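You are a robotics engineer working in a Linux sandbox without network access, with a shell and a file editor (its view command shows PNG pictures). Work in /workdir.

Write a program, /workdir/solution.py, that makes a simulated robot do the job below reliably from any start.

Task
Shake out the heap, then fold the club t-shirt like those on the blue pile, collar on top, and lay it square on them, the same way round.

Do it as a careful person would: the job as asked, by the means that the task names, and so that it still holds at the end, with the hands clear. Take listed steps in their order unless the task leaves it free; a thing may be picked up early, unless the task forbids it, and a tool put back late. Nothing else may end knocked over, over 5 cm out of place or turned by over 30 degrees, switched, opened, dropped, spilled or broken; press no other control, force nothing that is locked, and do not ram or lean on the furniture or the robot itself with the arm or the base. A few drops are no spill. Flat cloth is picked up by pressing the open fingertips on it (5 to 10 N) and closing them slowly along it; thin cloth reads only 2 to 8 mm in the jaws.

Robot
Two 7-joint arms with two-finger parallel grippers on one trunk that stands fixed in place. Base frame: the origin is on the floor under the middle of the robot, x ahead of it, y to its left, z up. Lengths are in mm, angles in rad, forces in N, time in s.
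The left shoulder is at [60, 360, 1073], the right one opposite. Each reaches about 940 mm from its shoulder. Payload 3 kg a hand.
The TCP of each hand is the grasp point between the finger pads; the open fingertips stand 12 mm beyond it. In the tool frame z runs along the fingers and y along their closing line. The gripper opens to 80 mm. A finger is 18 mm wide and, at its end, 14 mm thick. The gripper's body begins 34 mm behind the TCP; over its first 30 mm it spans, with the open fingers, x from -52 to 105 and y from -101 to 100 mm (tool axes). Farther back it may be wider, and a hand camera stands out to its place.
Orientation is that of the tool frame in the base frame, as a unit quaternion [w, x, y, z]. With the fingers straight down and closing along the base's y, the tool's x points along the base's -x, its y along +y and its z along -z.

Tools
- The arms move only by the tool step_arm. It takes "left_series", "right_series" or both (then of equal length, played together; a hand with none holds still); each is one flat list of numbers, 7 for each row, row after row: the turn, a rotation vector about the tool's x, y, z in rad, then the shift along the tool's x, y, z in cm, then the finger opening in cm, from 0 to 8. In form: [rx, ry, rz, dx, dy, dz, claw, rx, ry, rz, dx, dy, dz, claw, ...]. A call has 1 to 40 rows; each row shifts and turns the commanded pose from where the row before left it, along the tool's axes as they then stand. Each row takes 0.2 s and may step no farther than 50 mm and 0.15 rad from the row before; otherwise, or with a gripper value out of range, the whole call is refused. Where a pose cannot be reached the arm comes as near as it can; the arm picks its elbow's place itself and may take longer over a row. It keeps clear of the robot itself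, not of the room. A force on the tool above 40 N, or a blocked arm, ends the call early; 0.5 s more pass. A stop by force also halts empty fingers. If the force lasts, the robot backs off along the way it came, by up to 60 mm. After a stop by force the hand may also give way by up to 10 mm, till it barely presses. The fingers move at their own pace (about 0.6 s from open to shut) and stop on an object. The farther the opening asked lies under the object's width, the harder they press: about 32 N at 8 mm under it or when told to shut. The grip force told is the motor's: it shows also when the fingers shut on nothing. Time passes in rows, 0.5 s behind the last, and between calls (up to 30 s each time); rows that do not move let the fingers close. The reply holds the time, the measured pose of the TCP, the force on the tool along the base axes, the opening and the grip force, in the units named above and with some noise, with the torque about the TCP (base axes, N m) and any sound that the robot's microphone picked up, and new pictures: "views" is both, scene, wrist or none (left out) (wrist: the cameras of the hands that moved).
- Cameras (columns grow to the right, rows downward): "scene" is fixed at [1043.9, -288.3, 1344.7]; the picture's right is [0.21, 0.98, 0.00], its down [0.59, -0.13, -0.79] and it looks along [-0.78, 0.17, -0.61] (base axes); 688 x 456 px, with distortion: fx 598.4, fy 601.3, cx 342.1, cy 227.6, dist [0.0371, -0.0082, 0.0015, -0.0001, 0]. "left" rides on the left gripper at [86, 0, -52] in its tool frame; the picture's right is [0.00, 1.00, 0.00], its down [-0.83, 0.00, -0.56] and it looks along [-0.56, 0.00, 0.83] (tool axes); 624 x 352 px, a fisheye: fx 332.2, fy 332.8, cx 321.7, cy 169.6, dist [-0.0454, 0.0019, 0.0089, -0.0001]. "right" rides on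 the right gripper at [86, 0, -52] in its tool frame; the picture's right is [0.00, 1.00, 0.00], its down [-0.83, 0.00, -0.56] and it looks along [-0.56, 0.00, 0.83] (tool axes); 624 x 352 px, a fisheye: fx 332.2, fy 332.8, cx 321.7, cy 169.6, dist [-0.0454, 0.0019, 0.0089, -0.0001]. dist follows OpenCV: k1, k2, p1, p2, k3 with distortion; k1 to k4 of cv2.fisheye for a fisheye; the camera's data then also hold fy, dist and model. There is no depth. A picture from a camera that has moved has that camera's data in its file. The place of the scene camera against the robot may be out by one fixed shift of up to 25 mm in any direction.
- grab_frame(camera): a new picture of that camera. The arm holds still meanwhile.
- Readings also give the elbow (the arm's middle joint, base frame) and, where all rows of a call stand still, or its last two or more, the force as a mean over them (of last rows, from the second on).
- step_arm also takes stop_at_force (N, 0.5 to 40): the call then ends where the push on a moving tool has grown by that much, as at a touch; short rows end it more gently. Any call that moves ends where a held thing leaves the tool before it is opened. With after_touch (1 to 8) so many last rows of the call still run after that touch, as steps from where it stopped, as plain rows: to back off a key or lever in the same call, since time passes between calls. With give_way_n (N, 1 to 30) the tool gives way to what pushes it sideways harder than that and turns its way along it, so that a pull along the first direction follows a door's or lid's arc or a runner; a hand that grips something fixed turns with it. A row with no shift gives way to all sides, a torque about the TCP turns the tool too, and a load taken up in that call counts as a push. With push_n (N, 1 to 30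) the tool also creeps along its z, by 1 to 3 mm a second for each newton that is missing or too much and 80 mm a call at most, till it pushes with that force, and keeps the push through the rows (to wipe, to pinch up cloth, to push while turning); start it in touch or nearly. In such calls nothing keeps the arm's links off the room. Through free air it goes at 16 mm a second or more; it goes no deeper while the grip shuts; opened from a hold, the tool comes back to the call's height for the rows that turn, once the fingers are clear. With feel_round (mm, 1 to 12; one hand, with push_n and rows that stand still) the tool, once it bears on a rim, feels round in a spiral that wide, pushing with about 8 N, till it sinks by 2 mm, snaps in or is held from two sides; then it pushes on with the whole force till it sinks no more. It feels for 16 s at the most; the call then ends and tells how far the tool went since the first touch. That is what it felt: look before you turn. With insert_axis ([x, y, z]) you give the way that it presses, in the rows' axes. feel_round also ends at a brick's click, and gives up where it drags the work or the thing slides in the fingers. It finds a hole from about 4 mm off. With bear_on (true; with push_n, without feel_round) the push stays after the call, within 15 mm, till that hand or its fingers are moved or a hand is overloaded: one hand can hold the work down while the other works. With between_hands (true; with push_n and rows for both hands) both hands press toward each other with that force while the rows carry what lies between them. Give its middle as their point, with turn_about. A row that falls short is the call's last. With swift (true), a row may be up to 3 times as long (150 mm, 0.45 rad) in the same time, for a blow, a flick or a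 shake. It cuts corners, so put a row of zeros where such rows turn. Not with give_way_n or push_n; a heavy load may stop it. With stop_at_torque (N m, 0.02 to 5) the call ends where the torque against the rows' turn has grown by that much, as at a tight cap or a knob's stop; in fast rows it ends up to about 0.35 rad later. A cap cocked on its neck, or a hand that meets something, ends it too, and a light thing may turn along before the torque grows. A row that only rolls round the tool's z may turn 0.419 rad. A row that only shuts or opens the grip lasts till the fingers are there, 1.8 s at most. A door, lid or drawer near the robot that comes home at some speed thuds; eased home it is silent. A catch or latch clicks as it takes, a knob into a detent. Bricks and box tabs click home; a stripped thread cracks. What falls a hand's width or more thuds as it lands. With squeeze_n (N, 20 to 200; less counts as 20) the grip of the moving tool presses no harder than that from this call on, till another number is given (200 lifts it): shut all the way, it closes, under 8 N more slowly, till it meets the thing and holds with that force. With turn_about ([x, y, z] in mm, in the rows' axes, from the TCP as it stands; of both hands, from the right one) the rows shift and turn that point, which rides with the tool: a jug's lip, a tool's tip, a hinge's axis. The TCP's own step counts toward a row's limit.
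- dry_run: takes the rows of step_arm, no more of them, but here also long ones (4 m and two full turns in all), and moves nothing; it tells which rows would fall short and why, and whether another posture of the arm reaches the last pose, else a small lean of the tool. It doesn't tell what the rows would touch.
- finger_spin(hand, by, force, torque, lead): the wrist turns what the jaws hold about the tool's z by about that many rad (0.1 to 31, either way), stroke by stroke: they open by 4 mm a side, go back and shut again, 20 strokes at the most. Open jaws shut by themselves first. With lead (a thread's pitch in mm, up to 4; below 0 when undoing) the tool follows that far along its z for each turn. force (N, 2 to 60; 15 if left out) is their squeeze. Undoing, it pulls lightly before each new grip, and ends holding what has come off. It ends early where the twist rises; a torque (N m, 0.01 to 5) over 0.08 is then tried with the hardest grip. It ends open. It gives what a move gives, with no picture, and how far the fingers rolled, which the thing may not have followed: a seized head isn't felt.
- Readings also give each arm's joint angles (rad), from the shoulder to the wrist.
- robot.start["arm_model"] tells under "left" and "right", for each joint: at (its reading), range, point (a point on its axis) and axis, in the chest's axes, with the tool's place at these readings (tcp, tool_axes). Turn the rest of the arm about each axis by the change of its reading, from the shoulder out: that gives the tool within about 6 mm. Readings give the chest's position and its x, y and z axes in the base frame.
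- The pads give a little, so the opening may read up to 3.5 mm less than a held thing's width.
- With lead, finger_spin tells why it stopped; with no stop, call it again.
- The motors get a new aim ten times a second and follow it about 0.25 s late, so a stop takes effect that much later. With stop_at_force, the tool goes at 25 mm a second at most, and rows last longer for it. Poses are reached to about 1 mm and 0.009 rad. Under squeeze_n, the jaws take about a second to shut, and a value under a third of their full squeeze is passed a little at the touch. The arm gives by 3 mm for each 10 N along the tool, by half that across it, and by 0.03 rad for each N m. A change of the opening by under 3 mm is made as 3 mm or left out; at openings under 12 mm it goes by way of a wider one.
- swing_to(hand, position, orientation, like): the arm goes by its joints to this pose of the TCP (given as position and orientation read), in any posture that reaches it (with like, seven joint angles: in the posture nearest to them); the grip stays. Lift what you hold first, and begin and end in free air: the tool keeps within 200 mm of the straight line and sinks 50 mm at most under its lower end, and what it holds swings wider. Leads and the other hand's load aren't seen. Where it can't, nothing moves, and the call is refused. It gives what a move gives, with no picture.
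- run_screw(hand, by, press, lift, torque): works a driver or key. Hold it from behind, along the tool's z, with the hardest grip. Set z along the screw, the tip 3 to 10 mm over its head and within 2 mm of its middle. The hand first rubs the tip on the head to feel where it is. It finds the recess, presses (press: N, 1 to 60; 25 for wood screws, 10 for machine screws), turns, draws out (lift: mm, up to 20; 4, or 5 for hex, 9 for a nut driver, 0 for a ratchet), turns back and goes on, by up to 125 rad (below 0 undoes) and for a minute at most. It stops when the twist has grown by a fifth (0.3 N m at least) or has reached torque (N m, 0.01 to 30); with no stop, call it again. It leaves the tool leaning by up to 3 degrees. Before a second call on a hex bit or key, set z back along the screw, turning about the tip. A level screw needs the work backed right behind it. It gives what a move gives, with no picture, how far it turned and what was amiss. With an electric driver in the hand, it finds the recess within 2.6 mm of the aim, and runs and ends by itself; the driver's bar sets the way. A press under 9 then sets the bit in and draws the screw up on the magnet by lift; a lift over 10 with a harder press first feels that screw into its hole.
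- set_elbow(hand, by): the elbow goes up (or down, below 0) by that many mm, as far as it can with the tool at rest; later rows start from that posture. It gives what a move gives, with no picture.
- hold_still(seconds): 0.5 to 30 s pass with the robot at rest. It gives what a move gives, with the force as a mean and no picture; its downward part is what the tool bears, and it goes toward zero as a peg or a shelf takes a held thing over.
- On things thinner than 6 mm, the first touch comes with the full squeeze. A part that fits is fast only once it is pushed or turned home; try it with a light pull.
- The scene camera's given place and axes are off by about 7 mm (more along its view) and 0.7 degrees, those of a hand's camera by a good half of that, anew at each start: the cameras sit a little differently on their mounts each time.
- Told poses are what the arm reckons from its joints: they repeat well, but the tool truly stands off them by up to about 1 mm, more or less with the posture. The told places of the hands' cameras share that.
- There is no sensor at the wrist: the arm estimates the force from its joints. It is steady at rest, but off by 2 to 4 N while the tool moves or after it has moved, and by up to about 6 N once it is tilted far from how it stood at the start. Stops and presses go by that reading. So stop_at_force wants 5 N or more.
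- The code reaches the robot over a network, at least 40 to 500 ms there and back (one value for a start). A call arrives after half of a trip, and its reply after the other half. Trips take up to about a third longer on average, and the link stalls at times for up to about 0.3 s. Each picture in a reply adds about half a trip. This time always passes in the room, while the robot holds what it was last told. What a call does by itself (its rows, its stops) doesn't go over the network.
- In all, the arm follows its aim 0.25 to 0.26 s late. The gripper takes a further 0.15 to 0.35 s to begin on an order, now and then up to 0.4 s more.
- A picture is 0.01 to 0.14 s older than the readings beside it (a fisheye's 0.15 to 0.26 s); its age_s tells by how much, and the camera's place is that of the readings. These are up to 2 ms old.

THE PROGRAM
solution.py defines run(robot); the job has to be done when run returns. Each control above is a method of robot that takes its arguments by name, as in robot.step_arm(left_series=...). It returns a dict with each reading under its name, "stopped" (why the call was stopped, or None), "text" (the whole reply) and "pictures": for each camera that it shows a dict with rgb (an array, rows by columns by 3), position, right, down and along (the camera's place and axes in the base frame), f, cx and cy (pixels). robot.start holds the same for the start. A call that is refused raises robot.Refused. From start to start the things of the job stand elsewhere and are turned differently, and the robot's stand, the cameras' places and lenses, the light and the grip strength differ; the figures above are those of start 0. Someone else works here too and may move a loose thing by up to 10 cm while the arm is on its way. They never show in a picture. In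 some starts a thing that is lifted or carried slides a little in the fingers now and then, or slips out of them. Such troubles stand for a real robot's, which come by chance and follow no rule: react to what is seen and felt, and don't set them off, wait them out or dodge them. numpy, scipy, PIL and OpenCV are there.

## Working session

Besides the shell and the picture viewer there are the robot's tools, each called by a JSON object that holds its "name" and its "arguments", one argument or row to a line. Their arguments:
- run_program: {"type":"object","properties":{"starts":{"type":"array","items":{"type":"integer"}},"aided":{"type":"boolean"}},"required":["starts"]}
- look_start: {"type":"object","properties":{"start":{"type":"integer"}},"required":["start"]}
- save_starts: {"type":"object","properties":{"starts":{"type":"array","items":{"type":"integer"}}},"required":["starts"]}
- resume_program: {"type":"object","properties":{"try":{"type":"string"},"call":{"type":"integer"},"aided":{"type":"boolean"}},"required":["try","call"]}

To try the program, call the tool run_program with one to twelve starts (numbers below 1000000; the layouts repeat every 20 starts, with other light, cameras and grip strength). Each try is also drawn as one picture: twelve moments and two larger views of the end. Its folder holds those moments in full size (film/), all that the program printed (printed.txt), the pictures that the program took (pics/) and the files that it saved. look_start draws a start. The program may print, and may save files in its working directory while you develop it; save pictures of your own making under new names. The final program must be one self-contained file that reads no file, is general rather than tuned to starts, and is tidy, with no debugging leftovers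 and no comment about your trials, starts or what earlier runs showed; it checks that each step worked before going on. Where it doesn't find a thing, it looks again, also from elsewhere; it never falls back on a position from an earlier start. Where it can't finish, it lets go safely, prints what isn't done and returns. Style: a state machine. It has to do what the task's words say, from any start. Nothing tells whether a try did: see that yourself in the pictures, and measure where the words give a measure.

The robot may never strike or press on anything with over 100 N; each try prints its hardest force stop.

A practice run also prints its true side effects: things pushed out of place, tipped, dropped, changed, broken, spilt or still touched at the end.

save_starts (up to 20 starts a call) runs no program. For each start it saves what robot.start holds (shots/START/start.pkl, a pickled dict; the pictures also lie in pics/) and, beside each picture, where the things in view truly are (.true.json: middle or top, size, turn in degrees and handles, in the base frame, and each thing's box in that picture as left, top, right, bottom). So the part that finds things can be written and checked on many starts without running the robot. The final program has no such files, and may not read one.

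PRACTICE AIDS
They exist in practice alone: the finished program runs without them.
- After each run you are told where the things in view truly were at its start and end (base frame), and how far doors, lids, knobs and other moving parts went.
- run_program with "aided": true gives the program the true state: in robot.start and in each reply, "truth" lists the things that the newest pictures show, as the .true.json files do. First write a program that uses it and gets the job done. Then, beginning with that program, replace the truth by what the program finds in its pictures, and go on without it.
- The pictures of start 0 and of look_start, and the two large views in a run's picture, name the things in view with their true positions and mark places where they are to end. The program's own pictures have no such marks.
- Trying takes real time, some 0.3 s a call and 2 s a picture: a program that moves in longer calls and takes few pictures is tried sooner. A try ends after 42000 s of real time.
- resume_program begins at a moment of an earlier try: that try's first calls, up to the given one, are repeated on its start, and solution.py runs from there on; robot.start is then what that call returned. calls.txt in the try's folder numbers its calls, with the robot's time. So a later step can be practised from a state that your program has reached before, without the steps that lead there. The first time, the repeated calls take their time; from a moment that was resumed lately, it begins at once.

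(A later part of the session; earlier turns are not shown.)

```bash
cd /workdir; sed -n 1,520p core.py
```

```text
"""Shakes out a t-shirt, folds it like those on the pile and lays it on them.

The pile's board is slid aside to free the table. The shirt is hung from its lowest corners,
shaken and laid out until it lies crosswise and face down. Both sides are folded in, and the hem
is folded up to the shoulders. The packet is lifted by its collar end and laid on the pile, which
turns it face up. The board is slid back. Lengths are in mm, angles in degrees.
"""
import cv2
import numpy as np
from scipy.ndimage import map_coordinates
from scipy.optimize import least_squares
from scipy.spatial.transform import Rotation

HANDS = ('left', 'right')
SIDE = {'left': 1, 'right': -1}
OTHER = {'left': 'right', 'right': 'left'}
SHOULDER = {h: np.array([60., 360. * SIDE[h], 1073.]) for h in HANDS}
DOWN = np.diag([-1., 1., -1.])          # fingers straight down, closing along y
CAMERA = np.array([86., 0., -52.])      # a hand's camera in its tool frame
WRIST_NEAREST, WRIST_FARTHEST = 350, 690
WRIST_ROOM = 244                        # least distance between the two wrists
PINCH_REACH = 835

TABLE, BOARD_TOP, PILE_TOP = 740., 755., 796.
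TABLE_NEAR, TABLE_RIGHT, TABLE_LEFT = 430., -520., 730.
BOARD_SIZE, FOLDED_SIZE = (300., 260.), (244., 215.)
BOARD_ASIDE = (610., 470., 0.)
FOLD = FOLDED_SIZE[1] / 2               # from the shirt's middle line to a side fold
HEM_FOLD = FOLD - 10                    # the hem end is folded narrower, to lie hidden
NEAR_FOLD_X, HEM_Y = 455., 105.         # where the near fold and the hand at the hem come to lie
SLACK = {'left': 14., 'right': 36.}     # cloth that a side fold takes up at the hem and at the sleeve

# Half of the shirt's outline: (from the hem towards the collar, from the middle line).
HEM, ARMPIT, CUFF, SLEEVE, SEAM, NECK, NAPE = (np.array(p, float) for p in (
    (0, 180), (282, 180), (248, 207), (350, 268), (422, 152), (465, 54), (447, 0)))
OPEN_HALF = np.array([HEM, ARMPIT, CUFF, SLEEVE, SEAM, NECK, NAPE])
FOLDED_HALF = np.array([(0, HEM_FOLD), (232, FOLD), (442, FOLD), NECK, NAPE])
PACKET_HALF = np.array([(NECK[0] - FOLDED_SIZE[0], FOLD), (442, FOLD), NECK, NAPE])
OPEN_AREA = 176600.
EMBLEM = np.array([305., 0.])

CELL = 2.
GX, GY = np.meshgrid(np.arange(300, 1100, CELL), np.arange(-620, 820, CELL), indexing='ij')
GRID = np.stack([GX, GY], -1)
ON_TABLE = (GX > TABLE_NEAR - 25) & (GY > TABLE_RIGHT) & (GY < TABLE_LEFT)


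class Lost(Exception):
    """A move went wrong, or the cloth is not in a hand that should hold it."""


class Stuck(Exception):
    """The job cannot go on."""


# ---------------------------------------------------------------- geometry

def V(*values):
    return np.array(values, float)


def norm(v):
    return np.linalg.norm(v, axis=-1)


def unit(v):
    return np.asarray(v, float) / (norm(v) + 1e-9)


def at(p, z):
    return V(p[0], p[1], z)


def heading(v):
    return np.degrees(np.arctan2(v[1], v[0]))


def towards(angle):
    return V(np.cos(np.radians(angle)), np.sin(np.radians(angle)))


def wrap(angle, middle=0., period=360.):
    return (angle - middle + period / 2) % period - period / 2 + middle


def turn(axis, angle):
    return cv2.Rodrigues(V(*axis) * np.radians(angle))[0]


def rotvec(R):
    return Rotation.from_matrix(R).as_rotvec()


def to_table(pose, points):
    """Points given in the frame of pose = (x, y, heading), as places on the table."""
    return pose[:2] + np.asarray(points, float) @ turn([0, 0, 1], pose[2])[:2, :2].T


def to_local(pose, points):
    return (np.asarray(points, float) - pose[:2]) @ turn([0, 0, 1], pose[2])[:2, :2]


def rectangle(size):
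    return np.array([(1, 1), (-1, 1), (-1, -1), (1, -1)]) * V(*size) / 2


def outline(left, right):
    return np.vstack([left, right[::-1] * [1, -1]])


# ---------------------------------------------------------------- arms

def tool(yaw, pitch=0.):
    """Fingers down, turned by yaw; with pitch above 0 they lean away from the camera's side."""
    return turn([0, 0, 1], yaw) @ turn([0, -1, 0], pitch) @ DOWN


def tipped(R, way, angle):
    """The tool R with its fingers leaning farther along a level way."""
    return turn([way[1], -way[0], 0], angle) @ R


def wrist(p, R):
    return p - 207 * R[:, 2]


def radial(hand, p):
    return unit(p[:2] - SHOULDER[hand][:2])


def stretch(hand, p):
    return norm(p[:2] - SHOULDER[hand][:2])


def too_far(hand, p, R):
    arm = wrist(p, R) - SHOULDER[hand]
    along = arm @ R[:, 2]
    return np.hypot(along, norm(arm - along * R[:, 2]) - 88) > WRIST_FARTHEST


def lean(hand, p, yaw):
    """Fingers down, leaning to or from the shoulder no more than the arm's reach demands."""
    R = tool(yaw)
    for _ in range(45):
        if too_far(hand, p, R):
            R = tipped(R, radial(hand, p), 2)
        elif norm(wrist(p, R) - SHOULDER[hand]) < WRIST_NEAREST:
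            R = tipped(R, radial(hand, p), -2)
        else:
            break
    return R


def postures(places, yaws):
    """The tools for hands at places: as upright as their reach and each other allow. The hand
    that is nearer to its shoulder gives way, the more so where the other arm passes over it."""
    tools = {h: lean(h, p, yaws[h]) for h, p in places.items()}
    if len(places) == 2:
        inward = {h: unit((places[OTHER[h]] - places[h])[:2]) for h in HANDS}
        ahead = {h: inward[h] @ radial(h, places[h]) for h in HANDS}
        ease = {h: max(ahead[h], 0.01) for h in HANDS}
        room = WRIST_ROOM + 28 * min(*ahead.values(), 0) ** 4
        for _ in range(40):
            if norm(np.subtract(*(wrist(places[h], tools[h]) for h in HANDS))) > room:
                break
            tools = {h: tipped(tools[h], inward[h], ease[h] / sum(ease.values())) for h in HANDS}
    return tools


def easy_yaw(hand, p):
    """The yaw from which the hand can turn about 150 degrees either way."""
    return heading(radial(hand, p)) - 46


class Arms:
    """Collects rows for both hands and plays them with step_arm."""

    def __init__(self, robot):
        self.robot, self.reply = robot, robot.start
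        self.pose = {h: self.measured(h) for h in HANDS}
        self.yaw = {h: self.yaw_of(h) for h in HANDS}
        self.gap = {h: 80. for h in HANDS}
        self.rows = {h: [] for h in HANDS}

    def measured(self, hand):
        w, x, y, z = self.reply[hand + '_orientation']
        return V(*self.reply[hand + '_position']), Rotation.from_quat([x, y, z, w]).as_matrix()

    def yaw_of(self, hand):
        p, R = self.pose[hand]
        return wrap(heading(R[:, 1]) - 90, easy_yaw(hand, p))

    def pos(self, hand):
        return self.pose[hand][0].copy()

    def span(self):
        return self.pos('left') - self.pos('right')

    def thickness(self, hand):
        return self.reply[hand + '_finger_gap']

    def holds(self, hand):
        return self.gap[hand] == 0 and self.thickness(hand) > 0.9

    def row(self, hand, p, R):
        p0, R0 = self.pose[hand]
        self.rows[hand].append([*rotvec(R0.T @ R), *(R0.T @ (p - p0) / 10), self.gap[hand] / 10])
        self.pose[hand] = p, R

    def wait(self, hands, rows=0):
        """The hands stand still until all collected rows have run, and for some rows more."""
        end = max(map(len, self.rows.values())) + rows
        for h in hands:
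            while len(self.rows[h]) < end:
                self.row(h, *self.pose[h])

    def grip(self, hands, gap):
        self.wait(hands)
        self.gap.update({h: gap for h in hands})
        self.wait(hands, 1)

    def lines(self, goals, yaws, tools):
        """For each hand, seven poses on the straight way to its goal."""
        shares = np.linspace(0, 1, 7)
        places = {h: np.linspace(self.pos(h), V(*goal), 7) for h, goal in goals.items()}
        leans = [postures({h: places[h][k] for h in goals},
                          {h: self.yaw[h] + share * (yaws[h] - self.yaw[h]) for h in goals})
                 for k, share in enumerate(shares)]
        lines = {}
        for h in goals:
            first = rotvec(self.pose[h][1] @ leans[0][h].T)
            last = rotvec(tools[h] @ leans[-1][h].T) if h in tools else np.zeros(3)
            extra = Rotation.from_rotvec(np.linspace(first, last, 7))
            lines[h] = places[h], extra * Rotation.from_matrix([pair[h] for pair in leans])
        return lines

    def move(self, goals, yaws=(), tools=(), step=49., rows=1):
        """Straight moves of the hands in goals, which start and arrive together."""
        self.wait(goals)
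        yaws = {**self.yaw, **dict(yaws)}
        lines = self.lines(goals, yaws, tools)
        turns = {h: (Rs[:-1].inv() * Rs[1:]).as_rotvec() for h, (_, Rs) in lines.items()}
        costs = [np.maximum(norm(np.diff(lines[h][0], axis=0)) / step, norm(turns[h]) / 0.145) for h in goals]
        total = np.r_[0, np.cumsum(np.max(costs, axis=0) + 1e-9)]
        rows = max(rows, int(np.ceil(total[-1] - 1e-6)))
        for s in np.interp(np.linspace(0, total[-1], rows + 1)[1:], total, np.arange(7)):
            k = min(int(s), 5)
            for h, (places, Rs) in lines.items():
                R = Rs[k] * Rotation.from_rotvec(turns[h][k] * (s - k))
                self.row(h, places[k] + (places[k + 1] - places[k]) * (s - k), R.as_matrix())
        self.yaw = yaws

    def to(self, hand, p, yaw=None, R=None, **options):
        self.move({hand: p}, {} if yaw is None else {hand: yaw}, {} if R is None else {hand: R}, **options)

    def shift(self, hands, by, **options):
        self.move({h: self.pos(h) + by for h in hands}, tools={h: self.pose[h][1] for h in hands}, **options)

    def travel(self, goals, yaws, tools):
        """Moves empty hands. Where they start or end close together, they pass side by side."""
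        for places, turned in (({h: self.pos(h) for h in goals}, self.yaw), (goals, yaws)):
            if len(goals) == 2 and norm(places['left'] - places['right']) < 255:
                apart = 260 - (places['left'] - places['right'])[1]
                self.move({h: p + (0, SIDE[h] * apart / 2, 70) for h, p in places.items()}, turned)
        self.move(goals, yaws, tools)

    def unwind(self, hand, p, R):
        """If the wrist has turned over, or the hand is not at p, swings the arm to that pose."""
        if abs(self.reply[hand + '_joint angles'][4]) < 1.8 and norm(self.measured(hand)[0] - p) < 25:
            return False
        azimuth = np.radians(-heading(radial(hand, p)))
        x, y, z, w = Rotation.from_matrix(R).as_quat()
        try:
            self.reply = self.robot.swing_to(hand=hand, position=p.tolist(), orientation=[w, x, y, z],
                                             like=[azimuth, -0.2, 0., 1.9, 0., 1.6, azimuth])
        except self.robot.Refused:
            return False
        self.pose[hand] = self.measured(hand)
        self.yaw[hand] = self.yaw_of(hand)
        return True

    def play(self, views=None, **options):
        """Sends the collected rows; tells whether they all ran as planned."""
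        moved = [h for h in HANDS if self.rows[h]]
        self.wait(moved)
        rows, self.rows = self.rows, {h: [] for h in HANDS}
        count, ran = max(map(len, rows.values())), True
        for i in range(0, count, 40):
            series = {h + '_series': np.ravel(rows[h][i:i + 40]).tolist() for h in moved}
            if views and i + 40 >= count:
                series['views'] = views
            self.reply = self.robot.step_arm(**series, **options)
            if self.reply['stopped']:
                ran = False
                break
        for h in moved:
            (p, R), (true_p, true_R) = self.pose[h], self.measured(h)
            turned = norm(rotvec(true_R.T @ R)) > 0.015
            self.pose[h] = true_p if not ran or norm(true_p - p) > 6 else p, true_R if turned else R
            if turned:
                self.yaw[h] = self.yaw_of(h)
        return ran


# ---------------------------------------------------------------- vision

def project(camera, points):
    """Pixel coordinates of points in a hand's fisheye picture."""
    d = points - V(*camera['position'])
    x, y, z = (d @ V(*camera[axis]) for axis in ('right', 'down', 'along'))
    r = np.hypot(x, y) + 1e-9
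    angle = np.arctan2(r, z)
    scale = angle * np.polyval([*camera['dist'][3::-1], 1], angle ** 2) / r
    u, v = camera['f'] * x * scale + camera['cx'], camera['fy'] * y * scale + camera['cy']
    return (np.where(angle < 1.25, c, -1e4).astype(np.float32) for c in (u, v))


class PlanView:
    """What the hand cameras show on a level plane at height z, as masks over GRID. If the
    board's pose is given, what the pile on it hides is left out."""

    def __init__(self, cameras, z, board=None):
        views, votes = 0, 0
        for camera in cameras:
            u, v = project(camera, np.dstack([GX, GY, np.full_like(GX, z)]))
            rows, columns = camera['rgb'].shape[:2]
            aside = np.abs(u - camera['cx'])
            fingers = (v > 228) & (aside > 80) & (aside < 160 + 0.9 * (v - 228))
            seen = (u > 1) & (u < columns - 2) & (v > 1) & (v < rows - 2) & ~fingers & ON_TABLE
            if board is not None:
                foot, eye = to_table(board, rectangle(V(*FOLDED_SIZE) + 36)), V(*camera['position'])
                top = eye[:2] + (foot - eye[:2]) * (eye[2] - z) / (eye[2] - PILE_TOP)
                seen &= ~paint(cv2.convexHull(np.float32([*foot, *top]))[:, 0])
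            picture = cv2.GaussianBlur(camera['rgb'], (0, 0), 0.7)
            r, g, b = cv2.split(cv2.remap(picture, u, v, cv2.INTER_LINEAR).astype(np.float32))
            blueness = (b - r) / (b + r + 12)
            blueness -= np.percentile(blueness[seen], 35) if seen.any() else 0
            votes = votes + seen * np.array([blueness > 0.40, blueness > 0.17, blueness < -0.06])
            views = views + seen
        self.seen = views > 0
        self.blue, self.covered = (votes[:2] == views) & self.seen
        self.yellow = votes[2] > 0


def morph(mask, operation, size):
    return cv2.morphologyEx(mask.astype(np.uint8), operation, np.ones((size, size))) > 0


def largest(mask):
    """The largest connected part of a mask, with its holes filled."""
    mask = morph(morph(mask, cv2.MORPH_CLOSE, 3), cv2.MORPH_OPEN, 3).astype(np.uint8)
    contours = cv2.findContours(mask, cv2.RETR_EXTERNAL, cv2.CHAIN_APPROX_NONE)[0]
    return cv2.drawContours(np.zeros_like(mask), sorted(contours, key=cv2.contourArea)[-1:], -1, 1, -1) > 0


def paint(polygon):
    cells = (polygon - GRID[0, 0])[:, ::-1] / CELL
    return cv2.fillPoly(np.zeros(GX.shape, np.uint8), [np.int32(np.round(cells))], 1) > 0


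def area(mask):
    return mask.sum() * CELL ** 2


def along_edges(polygon, spacing=6.):
    return np.vstack([np.linspace(p, q, int(norm(q - p) / spacing) + 1, endpoint=False)
                      for p, q in zip(polygon, np.roll(polygon, -1, 0))])


def edge_distance(mask):
    """A function giving the distance of table places from the mask's edge, below 0 inside."""
    outside, inside = (cv2.distanceTransform(m.astype(np.uint8), cv2.DIST_L2, 5) for m in (~mask, mask))
    field = cv2.GaussianBlur(CELL * np.clip(outside - inside, -500, 500), (0, 0), 1).astype(float)
    return lambda p: map_coordinates(field, ((p - GRID[0, 0]) / CELL).T, order=1, mode='nearest')


def fit_outline(polygon, mask, headings):
    """The pose (x, y, heading) in which the polygon best matches the mask."""
    coarse, half, shrink = 4 * CELL, 48, 4
    small = cv2.resize(mask.astype(np.float32), None, fx=1 / shrink, fy=1 / shrink, interpolation=cv2.INTER_AREA)
    small, middle, best = np.pad(small, half), polygon.mean(0), (-np.inf, None)
    for angle in headings:
        corners = to_table(V(0, 0, angle), polygon - middle)
        inside = np.zeros((2 * half + 1,) * 2, np.float32)
        cv2.fillPoly(inside, [np.int32(np.round(corners[:, ::-1] / coarse + half))], 1)
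        weights = 2 * inside - cv2.dilate(inside, np.ones((11, 11)))
        _, score, _, (column, row) = cv2.minMaxLoc(cv2.matchTemplate(small, weights, cv2.TM_CCORR))
        if score > best[0]:
            place = GRID[0, 0] + coarse * V(row, column) + (coarse - CELL) / 2
            best = score, V(*to_table(V(*place, angle), -middle), angle)
    distance, points = edge_distance(mask), along_edges(polygon)
    points = points[to_table(best[1], points)[:, 0] > TABLE_NEAR]
    return least_squares(lambda pose: distance(to_table(pose, points)), best[1], loss='cauchy', f_scale=5.,
                         x_scale=[1, 1, 0.3], max_nfev=30).x


class Shirt:
    """The shirt as it lies on the table."""

    def __init__(self, mask, view):
        self.mask, self.points = mask, GRID[mask]
        self.share = area(mask) / OPEN_AREA
        emblem = morph(mask, cv2.MORPH_ERODE, 9) & view.yellow
        self.face_up = area(emblem) > 250
        self.emblem = np.median(GRID[emblem], axis=0) if self.face_up else None

    def match(self, left, right, headings):
        """How well, and in which pose, an outline made of two halves fits."""
        polygon = outline(left, right)
        pose = fit_outline(polygon, self.mask, headings)
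        inside = paint(to_table(pose, polygon))
        score = (inside & self.mask).sum() / np.where(GX > TABLE_NEAR, inside | self.mask, 0.3 * inside).sum()
        if self.face_up and norm(to_local(pose, self.emblem) - EMBLEM) > 75:
            score -= 0.15
        return score, pose

    def identify(self):
        """The best fit as (score, pose, whether it lies crosswise with its near side folded in)."""
        fits = [(*self.match(OPEN_HALF, OPEN_HALF, range(a, a + 90, 10)), False) for a in (-45, 45, 135, 225)]
        fits += [(*self.match(OPEN_HALF, FOLDED_HALF, range(-110, -69, 10)), True)]
        return max(fits, key=lambda fit: fit[0])

    def misfit(self, pose, points):
        return np.abs(edge_distance(self.mask)(to_table(pose, points))).max()

    def corner(self, direction, near=None):
        """A place to pinch the outermost point in a direction, and the way into the cloth."""
        around = self.points
        if near is not None:
            distance = norm(around - near)
            around = around[distance < distance.min() + 60]
        depth = around @ unit(direction)
        tip = around[depth > depth.max() - 3].mean(0)
        inward = unit(self.points[norm(self.points - tip) < 45].mean(0) - tip)
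        return np.maximum(tip + 20 * inward, (TABLE_NEAR + 18, -np.inf)), inward

    def side_corners(self, pose, side):
        """The hem's corner for the left hand and the sleeve's for the right, on side 1 or -1."""
        return {h: self.corner(to_table(pose, way) - pose[:2], to_table(pose, place * (1, side)))
                for h, place, way in (('left', HEM, (-1, side)), ('right', SLEEVE, (0.9, side)))}

    def end_places(self, pose, way, half_width):
        """Places for both hands on the edge at the hem (way -1) or the collar (way 1)."""
        local, places = to_local(pose, self.points), {}
        for h in HANDS:
            v = -SIDE[h] * half_width
            along = way * local[np.abs(local[:, 1] - v) < 8, 0]
            if not len(along):
                raise Lost('the folded shirt is too narrow')
            places[h] = V(way * along.max(), v)
        return places


# ---------------------------------------------------------------- sliding the pile

PUSHES = (90, -90, 0)       # ways of a push in the board's frame: to its left, its right, ahead


def slid(pose, way, length, swing):
    """The board's pose after a push along an arc that turns it by swing."""
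    chord = length * np.sinc(swing / 360)
    course = np.radians(pose[2] + way + swing / 2)
    return np.array([pose[0] + chord * np.cos(course), pose[1] + chord * np.sin(course), pose[2] + swing])


def next_push(pose, goal, slack, least_y):
    """The first of at most two pushes that bring the board nearest to the goal, or None."""
    way, length, bend = (a.ravel() for a in np.meshgrid(PUSHES, np.arange(0, 451, 18.), np.linspace(-1, 1, 9)))
    swing = np.degrees(length * bend / 230)
    effort = 0.5 * (length > 0) + length / 600 + np.abs(swing) / 100

    def miss(poses):
        errors = (np.abs(poses[k] - goal[k]) / slack[k] for k in range(3))
        return sum(np.maximum(e - 0.4, 0) ** 2 + 0.3 * e for e in errors)

    if (np.abs(pose - goal) < slack).all():
        return None
    first = slid(pose, way, length, swing)
    second = slid(first[:, :, None], way, length, swing)
    allowed = (length > 0) & (first[0] > 540) & (first[0] < 720) & (first[1] > least_y) & (first[1] < 500)
    cost = np.where(allowed, effort + 0.02 * np.sqrt(miss(first)) + (effort + miss(second)).min(1), np.inf)
    k = np.argmin(cost)
    return (way[k], length[k], swing[k]) if cost[k] < miss(pose) + 1 else None


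def placing_pose(home, least_y):
    """The board's pose nearest to home that lies left of least_y and in the right hand's reach."""
    x, y, angle = (a.ravel() for a in np.meshgrid(
        np.arange(590, 700, 10.), np.arange(60, 480, 10.), np.radians(np.arange(-30, 31, 3.))))
    cos, sin = np.cos(angle), np.sin(angle)
    reach = norm(np.c_[x + 90 * (cos + sin), y + 90 * (sin - cos)] - SHOULDER['right'][:2])
    edge = y - (BOARD_SIZE[1] * cos + BOARD_SIZE[0] * np.abs(sin)) / 2
    poses = np.c_[x, y, np.degrees(angle)]
    cost = np.abs(poses - home) @ (1, 1, 2) + 5 * np.maximum(reach - 820, 0) + 100 * np.maximum(least_y - edge, 0)
    return poses[np.argmin(cost)]


# ---------------------------------------------------------------- the job

class Job:
    """Each state is a method that does one step, checks it and returns the next state."""

    def __init__(self, robot):
        self.arms = Arms(robot)
        self.home = self.board = self.pile_cameras = None
        self.shirt = self.shirt_pose = None
        self.misses = 0
        self.opened = self.placed = False

    # ---- looking

    def look(self, targets):
        """Pictures of places on the table, one for each of the hands in targets."""
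        a, R = self.arms, tool(0, -11)
        a.gap.update({h: 80. for h in targets})
        goals = {h: V(x - 165, y, TABLE + 540) - R @ CAMERA for h, (x, y) in targets.items()}
        for _ in range(3):
            a.travel(goals, dict.fromkeys(targets, 0), dict.fromkeys(targets, R))
            a.wait(targets, 1)
            ran = a.play(views='wrist')
```

```bash
cd /workdir; sed -n 520,971p core.py; cat tools/tail.py
```

```text
            ran = a.play(views='wrist')
            if not any([a.unwind(h, goals[h], R) for h in targets]) and ran:
                return [a.reply['pictures'][h] for h in targets]
        raise Stuck('the hands cannot be raised')

    def rest(self, hand):
        self.arms.to(hand, (400, 370 * SIDE[hand], 1120), 0)

    def see_pile(self):
        """Finds the board and the pile on it, looking from several places if need be."""
        guess = V(640, 150) if self.board is None else self.board[:2]
        for shift in ((0, 0), (0, 0), (0, 150), (0, -120), (80, 0), (0, 300)):
            target = np.clip(guess + shift, (580, 0), (800, 520))
            cameras = self.look({'left': target, 'right': (600, min(target[1] - 300, -190))})[:1]
            view = PlanView(cameras, BOARD_TOP)
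            board = fit_outline(rectangle(BOARD_SIZE), view.covered, range(-90, 90, 10))
            edges = to_table(board, along_edges(rectangle(BOARD_SIZE)))
            if np.mean(np.abs(edge_distance(view.covered)(edges)) < 7) < 0.55:
                continue
            guess = board[:2]
            if norm(guess - target) > 110:
                continue
            emblem = paint(to_table(board, rectangle(V(*FOLDED_SIZE) - 30))) & view.yellow
            if self.board is not None:
                board[2] = wrap(board[2], self.board[2], 180)
            elif emblem.any() and to_local(board, GRID[emblem].mean(0))[0] > 0:
                board[2] = wrap(board[2] + 180)
            self.board, self.pile_cameras = board, cameras
            return
        raise Stuck('the pile was not found')

    def see_shirt(self, targets=None, z=TABLE + 5):
        """Finds the shirt on the table, looking from several places if need be."""
        targets = targets or {'left': (640, 70), 'right': (640, -190)}
        for shift in ((0, 0), (70, -130), (-60, 130)):
            view = PlanView(self.look({h: V(*p) + shift for h, p in targets.items()}), z, self.board)
            mask = largest(view.blue)
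            if area(mask) > 6000:
                self.shirt = Shirt(mask, view)
                return self.shirt
        raise Stuck('the shirt was not found')

    # ---- sliding the pile

    def push(self, way, length, swing):
        a = self.arms
        hand = 'right' if way == 0 and self.board[1] < 280 else 'left'
        depth = BOARD_SIZE[0 if way == 0 else 1] / 2
        offset = -np.clip(16000 * np.radians(swing) / length, -65, 65)
        tilt = -35 if self.placed else -24

        def finger(share, back, z=BOARD_TOP + 2):
            pose = slid(self.board, way, length * share, swing * share) + (0, 0, way)
            yaw = wrap(pose[2] - 180, 90 if way == -90 else -90)
            a.to(hand, at(to_table(pose, (-depth - 5 - back, offset)), z), yaw, tool(yaw, tilt))

        self.rest(OTHER[hand])
        finger(0, 22, TABLE + 170)
        finger(0, 22)
        for share in np.linspace(0, 1, int(length / 33) + 2):
            finger(share, 9)
        finger(1, 25)
        finger(1, 25, TABLE + 190)
        if a.play():
            self.board = slid(self.board, way, length, swing)
        else:
            a.shift([hand], (0, 0, 170))

    def slide_pile(self, goal, slack, least_y):
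        """Pushes the board towards the goal; gives how far off it ends."""
        for _ in range(6):
            push = next_push(self.board, V(*goal), V(*slack), least_y)
            if push is None:
                break
            self.push(*push)
            self.see_pile()
        return np.abs(self.board - goal)

    # ---- handling cloth

    def carry(self, hands, **options):
        """Plays the rows and makes sure that the cloth is still held."""
        ran = self.arms.play(**options)
        if not all(self.arms.holds(h) for h in hands):
            raise Lost('the cloth is not in the fingers')
        if not ran and 'stop_at_force' not in options:
            raise Lost('a hand was stopped')

    def pinch(self, places, yaws, inward=(0, 0), roll=0., opening=44., floor=TABLE):
        """Presses the open fingertips on the cloth, shuts them and lifts a little. With roll,
        the fingers point inward so that the outer one reaches under a thick edge."""
        a = self.arms
        holding = {h: a.pos(h) for h in HANDS if a.holds(h)}
        tools = postures({**holding, **{h: at(p, floor + 12) for h, p in places.items()}}, {**a.yaw, **yaws})
        goals = {}
        for h, p in places.items():
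            tools[h] = R = tipped(tools[h], inward, roll)
            goals[h] = at(p, floor + np.abs(R[2]) @ (9, opening / 2 + 7, 12))
            a.gap[h] = opening
        above = {h: p + (0, 0, 60) for h, p in goals.items()}
        if holding:
            a.move({**holding, **above}, yaws, tools)
        else:
            a.travel(above, yaws, tools)
        a.shift(places, (0, 0, -48))
        a.shift(places, (0, 0, -12), rows=2)
        a.grip(places, opening / 2)
        a.grip(places, 0.)
        a.shift(places, (0, 0, 22))
        self.carry([*holding, *places])

    def pinch_corners(self, corners, swing=0.):
        """Pinches {hand: (place, way into the cloth)} so that the hands can then turn by swing."""
        yaws = {}
        for h, (p, inward) in corners.items():
            if stretch(h, p) > 775:
                yaws[h] = heading(radial(h, p))
            else:
                yaws[h] = wrap(heading(inward), easy_yaw(h, p) + 20 - swing / 2, 180)
        self.pinch({h: p for h, (p, inward) in corners.items()}, yaws)

    def pinch_end(self, places, way, roll, opening):
        """Pinches all layers at the hem (way -1) or the collar (way 1) of the folded shirt, the
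        outer finger beside the edge. Gives how much of the edge is in the fingers."""
        pose = self.shirt_pose
        self.pinch({h: to_table(pose, p - (way * (opening / 2 - 7), 0)) for h, p in places.items()},
                   dict.fromkeys(HANDS, wrap(pose[2] + 90)), -way * towards(pose[2]), roll, opening)
        return opening - 7 - np.mean([self.arms.thickness(h) for h in HANDS]) / 2

    def shake(self, hands):
        a = self.arms
        a.wait(hands)
        for h in hands:
            p, R = a.pose[h]
            for swing in (-1, -1.3, -0.3, 0.6, 0, -1, -1.3, -0.6, 0):
                a.row(h, p + V(70 * swing, 0, -25 * abs(swing)), R)
        self.carry(hands, swift=True)

    def let_go(self, hands, gap=40., sweep=(0, 0)):
        """Opens the fingers and lifts them. A sweep strokes the released edge flat."""
        self.arms.grip(hands, gap)
        if any(sweep):
            self.arms.shift(hands, at(sweep, 4), step=16)
        self.arms.shift(hands, (0, 0, 90))

    def swing_pair(self, middle, course, span):
        """Carries both hands to either side of middle, the left one towards course, turning
        them with the cloth as far as the wrists allow."""
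        a = self.arms
        line, yaws = a.span(), dict(a.yaw)
        start, swing = a.pos('right') + line / 2, wrap(course - heading(line))
        for share in np.linspace(0, 1, 2 + int(abs(swing) / 35))[1:]:
            half = at(towards(heading(line) + share * swing), 0) * (norm(line) + share * (span - norm(line))) / 2
            goals = {h: start + share * (middle - start) + SIDE[h] * half for h in HANDS}
            a.move(goals, {h: np.clip(yaws[h] + share * swing, *(easy_yaw(h, goals[h]) + V(-130, 145))) for h in HANDS})
        self.carry(HANDS)

    def stretch_out(self, y, height, most):
        """Holds the shirt up across the robot's front, draws it taut and shakes it."""
        a = self.arms
        a.move({h: at(a.pos(h), TABLE + 130) for h in HANDS})
        span = max(norm(a.span()) - 20, 215)
        self.swing_pair(V(640, y, TABLE + height), 90, span)
        a.move({h: a.pos(h) + (0, SIDE[h] * max(most - span, 20) / 2, 0) for h in HANDS}, step=15)
        self.carry(HANDS, stop_at_force=5)
        a.move({h: a.pos(h) - (0, SIDE[h] * 10, 0) for h in HANDS})
        self.shake(HANDS)

    def lay_away(self, ends, depth):
        """Trails the hanging shirt onto the table away from the robot, to {hand: place}."""
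        a = self.arms
        start = max(min(end[0] for end in ends.values()) - depth - 20, 380)
        a.move({h: (start, ends[h][1], TABLE + depth - 20) for h in HANDS}, step=40)
        a.move({h: at(ends[h] - (110, 0, 0), TABLE + 120) for h in HANDS}, step=40)
        a.move(ends, step=32)

    def lay_towards(self, ends, depth):
        """Trails the hanging shirt onto the table towards the robot, to {hand: place}. The hand
        that ends nearer to the robot bears more cloth and stays higher."""
        a = self.arms
        x = max(end[0] for end in ends.values())
        a.move({h: (x + depth + 20, ends[h][1], TABLE + depth + x - ends[h][0]) for h in HANDS}, step=35)
        a.move({h: at(ends[h] + (125, 0), TABLE + 100) for h in HANDS}, step=38)
        a.move({h: at(ends[h], TABLE + 32) for h in HANDS}, step=30)

    def fold_over(self, ends, rest):
        """Carries the held edge over in a low arch to {hand: place}, rest above the table."""
        a = self.arms
        starts = {h: a.pos(h)[:2] for h in HANDS}
        for share, rise in ((0.12, 0.15), (0.42, 0.38), (0.58, 0.38), (0.85, 0.14), (1, 0)):
            a.move({h: at(starts[h] + share * (ends[h] - starts[h]),
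                          TABLE + max(rest, 22 + rise * norm(ends[h] - starts[h]))) for h in HANDS}, step=30)
        self.carry(HANDS)

    # ---- states

    def find_pile(self):
        self.see_pile()
        self.home = self.board.copy()
        return self.clear_table

    def clear_table(self):
        if self.slide_pile(BOARD_ASIDE, (35, 25, 15), 0)[1] > 60:
            raise Stuck('the pile could not be slid aside')
        return self.shake_out

    def shake_out(self):
        """The right hand takes the heap by its top, shakes it and trails it out."""
        a, points = self.arms, self.see_shirt().points
        middle = points[np.argmin(norm(points - points.mean(0)))]
        height = 13 if self.shirt.share > 0.3 else (92, 50, 13)[min(self.misses, 2)]
        a.gap['right'] = 50.
        a.move({'left': (400, 370, 1120), 'right': at(middle, TABLE + height + 75)})
        a.shift(['right'], (0, 0, -75), step=30)
        a.grip(['right'], 0.)
        a.shift(['right'], (0, 0, 40))
        a.play()
        if not a.holds('right'):
            self.misses += 1
            return self.shake_out
        a.shift(['right'], (0, 0, 100))
        a.to('right', (630, 60, TABLE + 500))
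        self.carry(['right'])
        self.shake(['right'])
        a.to('right', (610, 160, TABLE + 400), step=35)
        a.to('right', (610, -230, TABLE + 75), step=42)
        a.to('right', (610, -310, TABLE + 35), step=35)
        self.let_go(['right'])
        return self.hang_from_tip

    def hang_from_tip(self):
        """The left hand hangs the shirt from an outer corner, shakes it and trails it out."""
        a, shirt = self.arms, self.shirt if self.seen else self.see_shirt()
        corners = [shirt.corner(towards(angle)) for angle in (90, 45, 135, 180)]
        score, pose, _ = shirt.identify()
        if score > 0.7:
            corners = [shirt.side_corners(pose, side)['left'] for side in (1, -1)] + corners
        corners = [c for c in corners if stretch('left', c[0]) < PINCH_REACH]
        if not corners:
            return self.shake_out
        self.rest('right')
        self.pinch_corners({'left': corners[0]})
        a.shift(['left'], (0, 0, 100))
        a.to('left', (630, -60, TABLE + 630), -60)
        self.carry(['left'])
        self.shake(['left'])
        a.to('left', (660, -220, TABLE + 560), step=35)
        a.to('left', (620, 220, TABLE + 110), -90, step=42)
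        a.to('left', (610, 310, TABLE + 75), step=35)
        self.carry(['left'])
        return self.stretch_ends

    def stretch_ends(self):
        """The right hand takes the corner that hung lowest. The shirt is stretched between the
        two and laid down; the left hand keeps its hold."""
        a = self.arms
        end = self.see_shirt({'right': (640, -130)}).corner(V(0, -1))
        if norm(end[0] - a.pos('left')[:2]) < 300 or stretch('right', end[0]) > PINCH_REACH:
            raise Lost('the shirt is still bunched')
        self.pinch_corners({'right': end})
        self.stretch_out(-40, 400, 600)
        self.lay_away({h: V(790, a.pos(h)[1], TABLE + 32) for h in HANDS}, 340)
        self.let_go(['right'])
        self.carry(['left'])
        return self.take_neighbour

    def take_neighbour(self):
        """The right hand takes the corner that now hung lowest, a neighbour of the held one, and
        the shirt is laid out by the two."""
        a, held = self.arms, self.arms.pos('left')[:2]
        shirt = self.see_shirt({'right': (600, held[1] - 300)})
        corners = [shirt.corner(towards(angle)) for angle in (180, 200, 220)]
        corners = [c for c in corners if stretch('right', c[0]) < PINCH_REACH and norm(c[0] - held) > 210]
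        if not corners:
            raise Lost('no corner is in reach')
        self.pinch_corners({'right': corners[0]}, wrap(90 - heading(held - corners[0][0])))
        self.stretch_out(-40, 560, 540)
        x, z = (910, TABLE + 90) if 325 < norm(a.span()) < 420 else (845, TABLE + 60)
        self.lay_away({h: V(x, a.pos(h)[1], z) for h in HANDS}, 500)
        self.let_go(HANDS)
        return self.spread

    def spread(self):
        """Lays the shirt out by one side until it has lain open, and lies smooth and face down
        with its near side folded in."""
        shirt = self.see_shirt()
        score, pose, folded_in = shirt.identify()
        self.opened |= shirt.share > 0.8
        if folded_in and self.opened and not shirt.face_up and self.lies_ready(pose):
            self.shirt_pose = pose
            return self.fold_far_side
        hold = self.choose_side(pose, [1] if folded_in else [1, -1]) if score > 0.7 else None
        if hold is None:
            self.seen = True
            return self.hang_from_tip
        self.lay_by_side(pose, *hold)
        return self.spread

    def lies_ready(self, pose):
        edge = np.linspace((25, HEM[1]), (230, HEM[1]), 8)
        hem = np.linspace((0, HEM[1] - 25), (0, -HEM_FOLD + 35), 8)
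        top = np.array([SEAM, (442, FOLD), NECK, NECK * (1, -1), (449, 15 - FOLD)])
        fold = np.linspace((200, -FOLD), (415, -FOLD), 8)
        tail = np.linspace((40, -HEM_FOLD), (200, -FOLD), 6)
        self.errors = [self.shirt.misfit(pose, part) for part in (edge, hem, top, fold, tail)]
        return all(V(*self.errors) < (15, 22, 16, 13, 20))

    def choose_side(self, pose, sides):
        """The best hold within reach, as (corners, whether the shirt will lie face down if it
        is laid towards the robot)."""
        holds = []
        for side in sides:
            corners = self.shirt.side_corners(pose, side)
            line = corners['left'][0] - corners['right'][0]
            swing = abs(wrap(heading(line) - 90))
            on_table = to_table(pose, [HEM * (1, side), SLEEVE * (1, side)])[:, 0].min() > TABLE_NEAR - 60
            in_reach = all(stretch(h, corners[h][0]) < PINCH_REACH for h in HANDS)
            face_down = self.shirt.face_up == (side == 1)
            if on_table and in_reach and swing < 120 and norm(line) > 220:
                holds.append((100 * (face_down != self.opened) + swing / 9, corners, face_down))
        return min(holds, key=lambda hold: hold[0])[1:] if holds else None

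    def lay_by_side(self, pose, corners, face_down):
        """Lifts the shirt by a hem corner and the sleeve above it, shakes it and lays it crosswise.
        If it has lain open and will lie face down, the held side is folded in."""
        a = self.arms
        width = {h: np.clip(abs(to_local(pose, corners[h][0])[1]), *limits)
                 for h, limits in zip(HANDS, ((145, 168), (190, 250)))}
        line, wider = corners['left'][0] - corners['right'][0], width['right'] - width['left']
        span = np.sqrt(max(norm(line) ** 2 - wider ** 2, 290 ** 2))
        ys = {'left': HEM_Y, 'right': HEM_Y - span}
        self.pinch_corners(corners, wrap(90 - heading(line)))
        a.move({h: at(a.pos(h), TABLE + 130) for h in HANDS})
        self.swing_pair(V(640, HEM_Y - span / 2, TABLE + 480), 90, span)
        a.move({'left': (660, ys['left'], TABLE + 490), 'right': (660, ys['right'], TABLE + 490 + wider)})
        self.shake(HANDS)
        if self.opened and face_down:
            flaps = {'left': width['left'] - HEM_FOLD, 'right': width['right'] - FOLD}
            near = {'left': NEAR_FOLD_X + FOLD - HEM_FOLD, 'right': NEAR_FOLD_X}
            self.lay_towards({h: V(near[h] - flaps[h] + 15, ys[h]) for h in HANDS}, 460)
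            self.fold_over({h: V(near[h] + flaps[h] - SLACK[h], ys[h]) for h in HANDS}, 30)
            self.let_go(HANDS, 30.)
        else:
            self.lay_away({'left': V(910 - wider, ys['left'], TABLE + 90), 'right': V(910, ys['right'], TABLE + 90)}, 480)
            self.let_go(HANDS)

    def fold_far_side(self):
        pose = self.shirt_pose
        corners = self.shirt.side_corners(pose, 1)
        if any(stretch(h, corners[h][0]) > PINCH_REACH for h in HANDS):
            self.seen = True
            return self.hang_from_tip
        self.pinch_corners(corners)
        ends = {}
        for h, fold in zip(HANDS, (HEM_FOLD, FOLD)):
            u, v = to_local(pose, corners[h][0])
            ends[h] = to_table(pose, (u, 2 * fold - v + SLACK[h]))
        self.fold_over(ends, 32)
        self.let_go(HANDS, 30.)
        return self.fold_hem

    def lies_folded(self, half, z):
        """Looks whether the shirt has the outline that it should have after a fold."""
        shirt = self.see_shirt(z=z)
        score, self.shirt_pose = shirt.match(half, half, self.shirt_pose[2] + V(-8, 0, 8))
        local = to_local(self.shirt_pose, shirt.points)
        beyond = np.r_[local.max(0) - (NECK[0], FOLD), (half[0, 0], -FOLD) - local.min(0)]
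        self.errors = [score, *beyond]
        self.seen = True
        return score > 0.82 and beyond.max() < 22

    def fold_hem(self):
        """Folds the hem up to the shoulders."""
        if not self.lies_folded(FOLDED_HALF, TABLE + 7):
            return self.hang_from_tip
        pose, places = self.shirt_pose, self.shirt.end_places(self.shirt_pose, -1, HEM_FOLD - 14)
        shoulders = self.shirt.end_places(pose, 1, HEM_FOLD - 30)
        held = self.pinch_end(places, -1, 5, 44)
        end = np.mean([shoulders[h][0] for h in HANDS]) - held - 12
        self.fold_over({h: to_table(pose, (end, places[h][1])) for h in HANDS}, 34)
        self.let_go(HANDS, 30., 48 * towards(pose[2]))
        return self.bring_pile

    def bring_pile(self):
        """Slides the board to where both hands reach over the pile."""
        if not self.lies_folded(PACKET_HALF, TABLE + 12):
            return self.hang_from_tip
        goal = placing_pose(self.home, self.shirt.points[:, 1].max() + 40)
        self.see_pile()
        self.slide_pile(goal, (20, 18, 8), goal[1] - 20)
        return self.lay_on_pile

    def lay_on_pile(self):
        """Lifts the packet by its collar end and lays it on the pile, fold first and face up."""
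        a, pose, half = self.arms, self.shirt_pose, FOLD - 22
        board = paint(to_table(self.board, rectangle(BOARD_SIZE)))
        pile = PlanView(self.pile_cameras, PILE_TOP - 4).blue & board
        self.pile = pile = fit_outline(rectangle(FOLDED_SIZE), pile, [self.board[2]])
        places, along = self.shirt.end_places(pose, 1, half), to_local(pose, self.shirt.points)[:, 0]
        held = np.mean([places[h][0] for h in HANDS]) - self.pinch_end(places, 1, 12, 60)
        fold, neck = np.percentile(along, 2) - 4, along.max()
        length, end, inward = held - fold, held - (fold + neck) / 2, -towards(pose[2])
        a.shift(HANDS, at(inward * 0.45 * length, 0.55 * length), step=30)
        a.shift(HANDS, at(inward * 0.3 * length, 0.45 * length + 80), step=30)
        self.swing_pair(at(to_table(pile, (end - length, 0)), PILE_TOP + length + 65), pile[2] + 90, 2 * half)
        a.wait(HANDS, 3)
        for back, height in ((length + 8, length + 15), (0.42 * length, 0.6 * length + 15), (0, 36)):
            a.move({h: at(to_table(pile, (end - back, SIDE[h] * half)), PILE_TOP + height) for h in HANDS}, step=22)
        self.carry(HANDS)
        self.let_go(HANDS, 44., 56 * towards(pile[2]))
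        self.placed = True
        return self.check_result

    def check_result(self):
        self.see_pile()
        return self.return_pile

    def return_pile(self):
        self.slide_pile(self.home, (22, 22, 12), self.home[1] - 60)
        return None

    def recover(self):
        """Lays down what is still held, over the table, and begins again from how it lies."""
        a = self.arms
        held = [h for h in HANDS if a.holds(h)]
        for h in held:
            if a.pos(h)[2] > TABLE + 120:
                a.shift(held, V(600 - a.pos(h)[0], 0, TABLE + 100 - a.pos(h)[2]), step=35)
        self.let_go(HANDS)
        a.play()
        return self.spread

    def run(self, state=None):
        state = state or self.find_pile
        self.seen = False
        while state:
            try:
                if self.arms.reply['t'] > 1000 and state != self.return_pile:
                    raise Stuck('the shirt could not be folded in time')
                following = state()
                self.seen &= following == self.hang_from_tip
                state = following
            except Lost as trouble:
                print('Trying again:', trouble)
                self.seen, state = False, self.recover
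            except Stuck as trouble:
                print('Not done:', trouble)
                state = None


def run(robot):
    Job(robot).run()


# ================================================================ practice only
import sys as _sys, time as _time
_T0 = _time.time(); _LIMIT = 400
_play = Arms.play
_REAL = True
def _noisy_play(self, views=None, **options):
    want = {h: self.pose[h][0] for h in HANDS if self.rows[h]}; n = max(map(len, self.rows.values())); t = self.reply['t']
    real = not hasattr(self.robot, 'pile_boxes')
    ok = _play(self, views or ('both' if real else None), **options); L = self.reply
    f = _sys._getframe(1); name = f.f_code.co_name if f.f_code.co_name != 'carry' else f.f_back.f_code.co_name
    _noisy_play.calls += (n + 39) // 40
    if n: print(f" #{_noisy_play.calls} {name[:9]} n{n} {L['t']:.0f}+{L['t'] - t - n * .2:.1f}", *[f"{h[0]}{np.round(L[h + '_position']).astype(int).tolist()}e{norm(V(*L[h + '_position']) - want[h]):.0f} g{L[h + '_finger_gap']:.1f} q{L[h + '_joint angles'][4]:.1f},{L[h + '_joint angles'][5]:.1f}".replace(', ', ',') for h in want], (L['stopped'] or '')[8:70],
                *[l[:170] for l in L['text'].split('\n') if 'out of reach' in l])
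    if L['t'] > _LIMIT + _noisy_play.t0: raise SystemError('practice limit')
    return ok
_noisy_play.calls = 0; _noisy_play.t0 = 0
Arms.play = _noisy_play
def _trace(cls, name):
    f = getattr(cls, name)
    def g(self, *a, **k):
        r = f(self, *a, **k); L = self.arms.reply if cls is Job else None
        if name == 'identify': print('  fit', round(r[0], 2), np.round(r[1]), r[2], 'up' if self.face_up else 'down', 'share', round(self.share, 2))
        elif name == 'lies_ready': print('  ready', r, np.round(self.errors))
        elif name == 'lies_folded': print('  folded', r, np.round(self.errors, 2), np.round(self.shirt_pose))
        elif name == 'see_pile': print('  board', np.round(self.board), [(t['centre'][:2], round(t['yaw'] + 90)) for t in L.get('truth') or [] if t['name'] == 'shirt board'])
        elif name == 'see_shirt':
            for t in L.get('truth') or []:
                if t['name'] == 'club t-shirt' and 'own_corners' in t: print('  own', str(np.array(t['own_corners'] + [t['neck']], int).tolist()).replace(' ', ''), t.get('lies_open'))
        else: print('==', name, '->', r and r.__name__, f'r{_time.time() - _T0:.0f}')
        return r
    g.__name__ = name; setattr(cls, name, g)
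_trace(Shirt, 'identify')
for _n in 'lies_ready lies_folded see_pile see_shirt clear_table shake_out hang_from_tip stretch_ends take_neighbour spread fold_far_side fold_hem bring_pile lay_on_pile check_result return_pile'.split(): _trace(Job, _n)
# ---- run-through and experiments
def _loose(name, test):
    f = getattr(Job, name)
    def g(self, *a): return f(self, *a) or test(self)
    setattr(Job, name, g)
_loose('lies_ready', lambda s: max(s.errors) < 36)
_loose('lies_folded', lambda s: s.errors[0] > 0.68)
def _fold_collar(self):
    if not self.lies_folded(FOLDED_HALF, TABLE + 7): return self.hang_from_tip
    a, pose = self.arms, self.shirt_pose
    places = self.shirt.end_places(pose, 1, FOLD - 24); hem = self.shirt.end_places(pose, -1, HEM_FOLD - 30)
    held = self.pinch_end(places, 1, 5, 44)
    end = np.mean([hem[h][0] for h in HANDS]) - 16 + held
    self.fold_over({h: to_table(pose, (end, places[h][1])) for h in HANDS}, 36)
    a.grip(HANDS, 30.); a.play(); a.shift(HANDS, at(-48 * towards(pose[2]), 4), step=16); a.play(); a.shift(HANDS, (0, 0, 90))
    self.shirt_pose = pose + (0, 0, 180); self.lies_folded(PACKET_HALF, TABLE + 14); pose = self.shirt_pose
    places = {h: self.shirt.end_places(pose, 1, FOLD - 22)[OTHER[h]] for h in HANDS}
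    self.pinch_end(places, 1, 8, 56); inward = -towards(pose[2])
    a.shift(HANDS, at(inward * 90, 110), step=30); a.shift(HANDS, at(inward * 60, 150), step=30); a.play()
    self.swing_pair(V(520, -60, TABLE + 265), 90, 170); a.wait(HANDS, 3); a.play()
    for x, z in ((510, 200), (620, 125), (700, 34)): a.move({h: (x, -60 + 85 * SIDE[h], TABLE + z) for h in HANDS}, step=22)
    a.play(); self.let_go(HANDS, 56.); self.see_shirt(z=TABLE + 14)
_fold_hem = Job.fold_hem
Job.fold_hem = lambda self: _fold_collar(self) if self.home[2] < 0 else _fold_hem(self)
```

```bash
cd /workdir; cp core.py lab/core_v4b.py; cat tools/ed.py; cat tools/two.sh; cat tools/build.sh; cat sim/run.py; sed -n 1,60p tools/tops.py
```

```text
def edit(path,*pairs):
    s=open(path).read()
    for a,b in zip(pairs[::2],pairs[1::2]):
        assert s.count(a)==1,(s.count(a),a[:80])
        s=s.replace(a,b)
    open(path,'w').write(s)
def swap(path,name,new,indent='    '):
    """replace the def called name"""
    import re
    s=open(path).read(); m=re.search(rf'^{indent}def {name}\(.*?(?=^{indent}def |^{indent}# ----|^\S|\Z)' if indent else rf'^def {name}\(.*?\n(?=\n\n\S|\Z)',s,re.S|re.M); assert m,name
    tail=len(m.group(0))-len(m.group(0).rstrip('\n'))
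    open(path,'w').write(s[:m.start()]+(new.strip('\n')+'\n'*tail if new else '')+s[m.end():])
#!/bin/bash
# two.sh prog s1 seed1 s2 seed2
cd /workdir; (python3 sim/run.py $1 $2 $3 > f1.txt 2>&1 & python3 sim/run.py $1 $4 $5 > f2.txt 2>&1; wait)
python3 -c "
import cv2,numpy as np
cv2.imwrite('view/a.png',np.concatenate([cv2.imread('fruns/$2_$3/film.png'),cv2.imread('fruns/$4_$5/film.png')]))"
#!/bin/bash
cd /workdir; cat core.py tools/tail.py > dev.py
import sys,time,importlib.util; sys.path.insert(0,'/workdir/sim')
from fake import *
def load(path):
    sp=importlib.util.spec_from_file_location('sol',path); m=importlib.util.module_from_spec(sp); sp.loader.exec_module(m); return m
CL=dict(h=16.,c=12.,seam=.6,comp=.12)
if __name__=='__main__':
    st=int(sys.argv[2]); seed=int(sys.argv[3]) if len(sys.argv)>3 else st; out=f'/workdir/fruns/{st}_{seed}'; os.system(f'rm -rf {out}')
    CL['c']=(13.,16.,19.)[seed%3]; CL['h']=17.; r=Fake(st,seed,out,**CL); r.heap(seed); t=time.time()
    try: load(sys.argv[1]).run(r)
    finally: print('real',round(time.time()-t),r.score()); r.save_film(out+'/film.png'); pickle.dump((r.snap,r.film),open(out+'/snap.pkl','wb'))
import sys,glob,os; sys.path.insert(0,'/workdir/tools')
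from geo import *; from mont import mont
def tops(run,s=2.0,x0=370,x1=1000,y0=-420,y1=340,z=743):
    out=[]; d=run+'/pics' if os.path.isdir(run+'/pics') else run
    for n in sorted({os.path.basename(f)[:3] for f in glob.glob(d+'/???_*.png')}):
        C=[load(f) for f in (f'{d}/{n}_left.png',f'{d}/{n}_right.png') if os.path.exists(f)]
        C=[c for c in C if abs(c['position'][2]-1280)<12 and abs(c['along'][2]+.92)<.02 and c['position'][1]<100]
        if not C: continue
        X,Y=np.meshgrid(np.arange(x1,x0,-s),np.arange(y1,y0,-s),indexing='ij'); acc=0; W=1e-9
        for c in C:
            uv=project(c,np.stack([X,Y,np.full_like(X,z)],-1)); u,v=uv[...,0],uv[...,1]; a=np.abs(u-c['cx'])
            w=((u>1)&(u<622)&(v>1)&(v<350))*np.where((v>228)&(a>80)&(a<160+.9*(v-228)),1e-4,1)*np.exp(-a/25)*1e6
            acc=acc+ortho(c,z,x0,x1,y0,y1,s)*w[...,None]; W=W+w
        out.append((n,grid((acc/W[...,None]).astype(np.uint8),x1,y1,s)))
    return out
if __name__=='__main__':
    A=[a for a in sys.argv[1:] if '=' not in a]; K=dict(a.split('=') for a in sys.argv[1:] if '=' in a)
    T=[(r[-7:]+' '+t[0],t[1]) for r in A for t in tops(r,float(K.get('s',2.5))) if int(K.get('a',0))<=int(t[0])<=int(K.get('b',999))]
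    mont([t[1] for t in T],'/workdir/view/a.png',int(K.get('c',5)),1,[t[0] for t in T])
```

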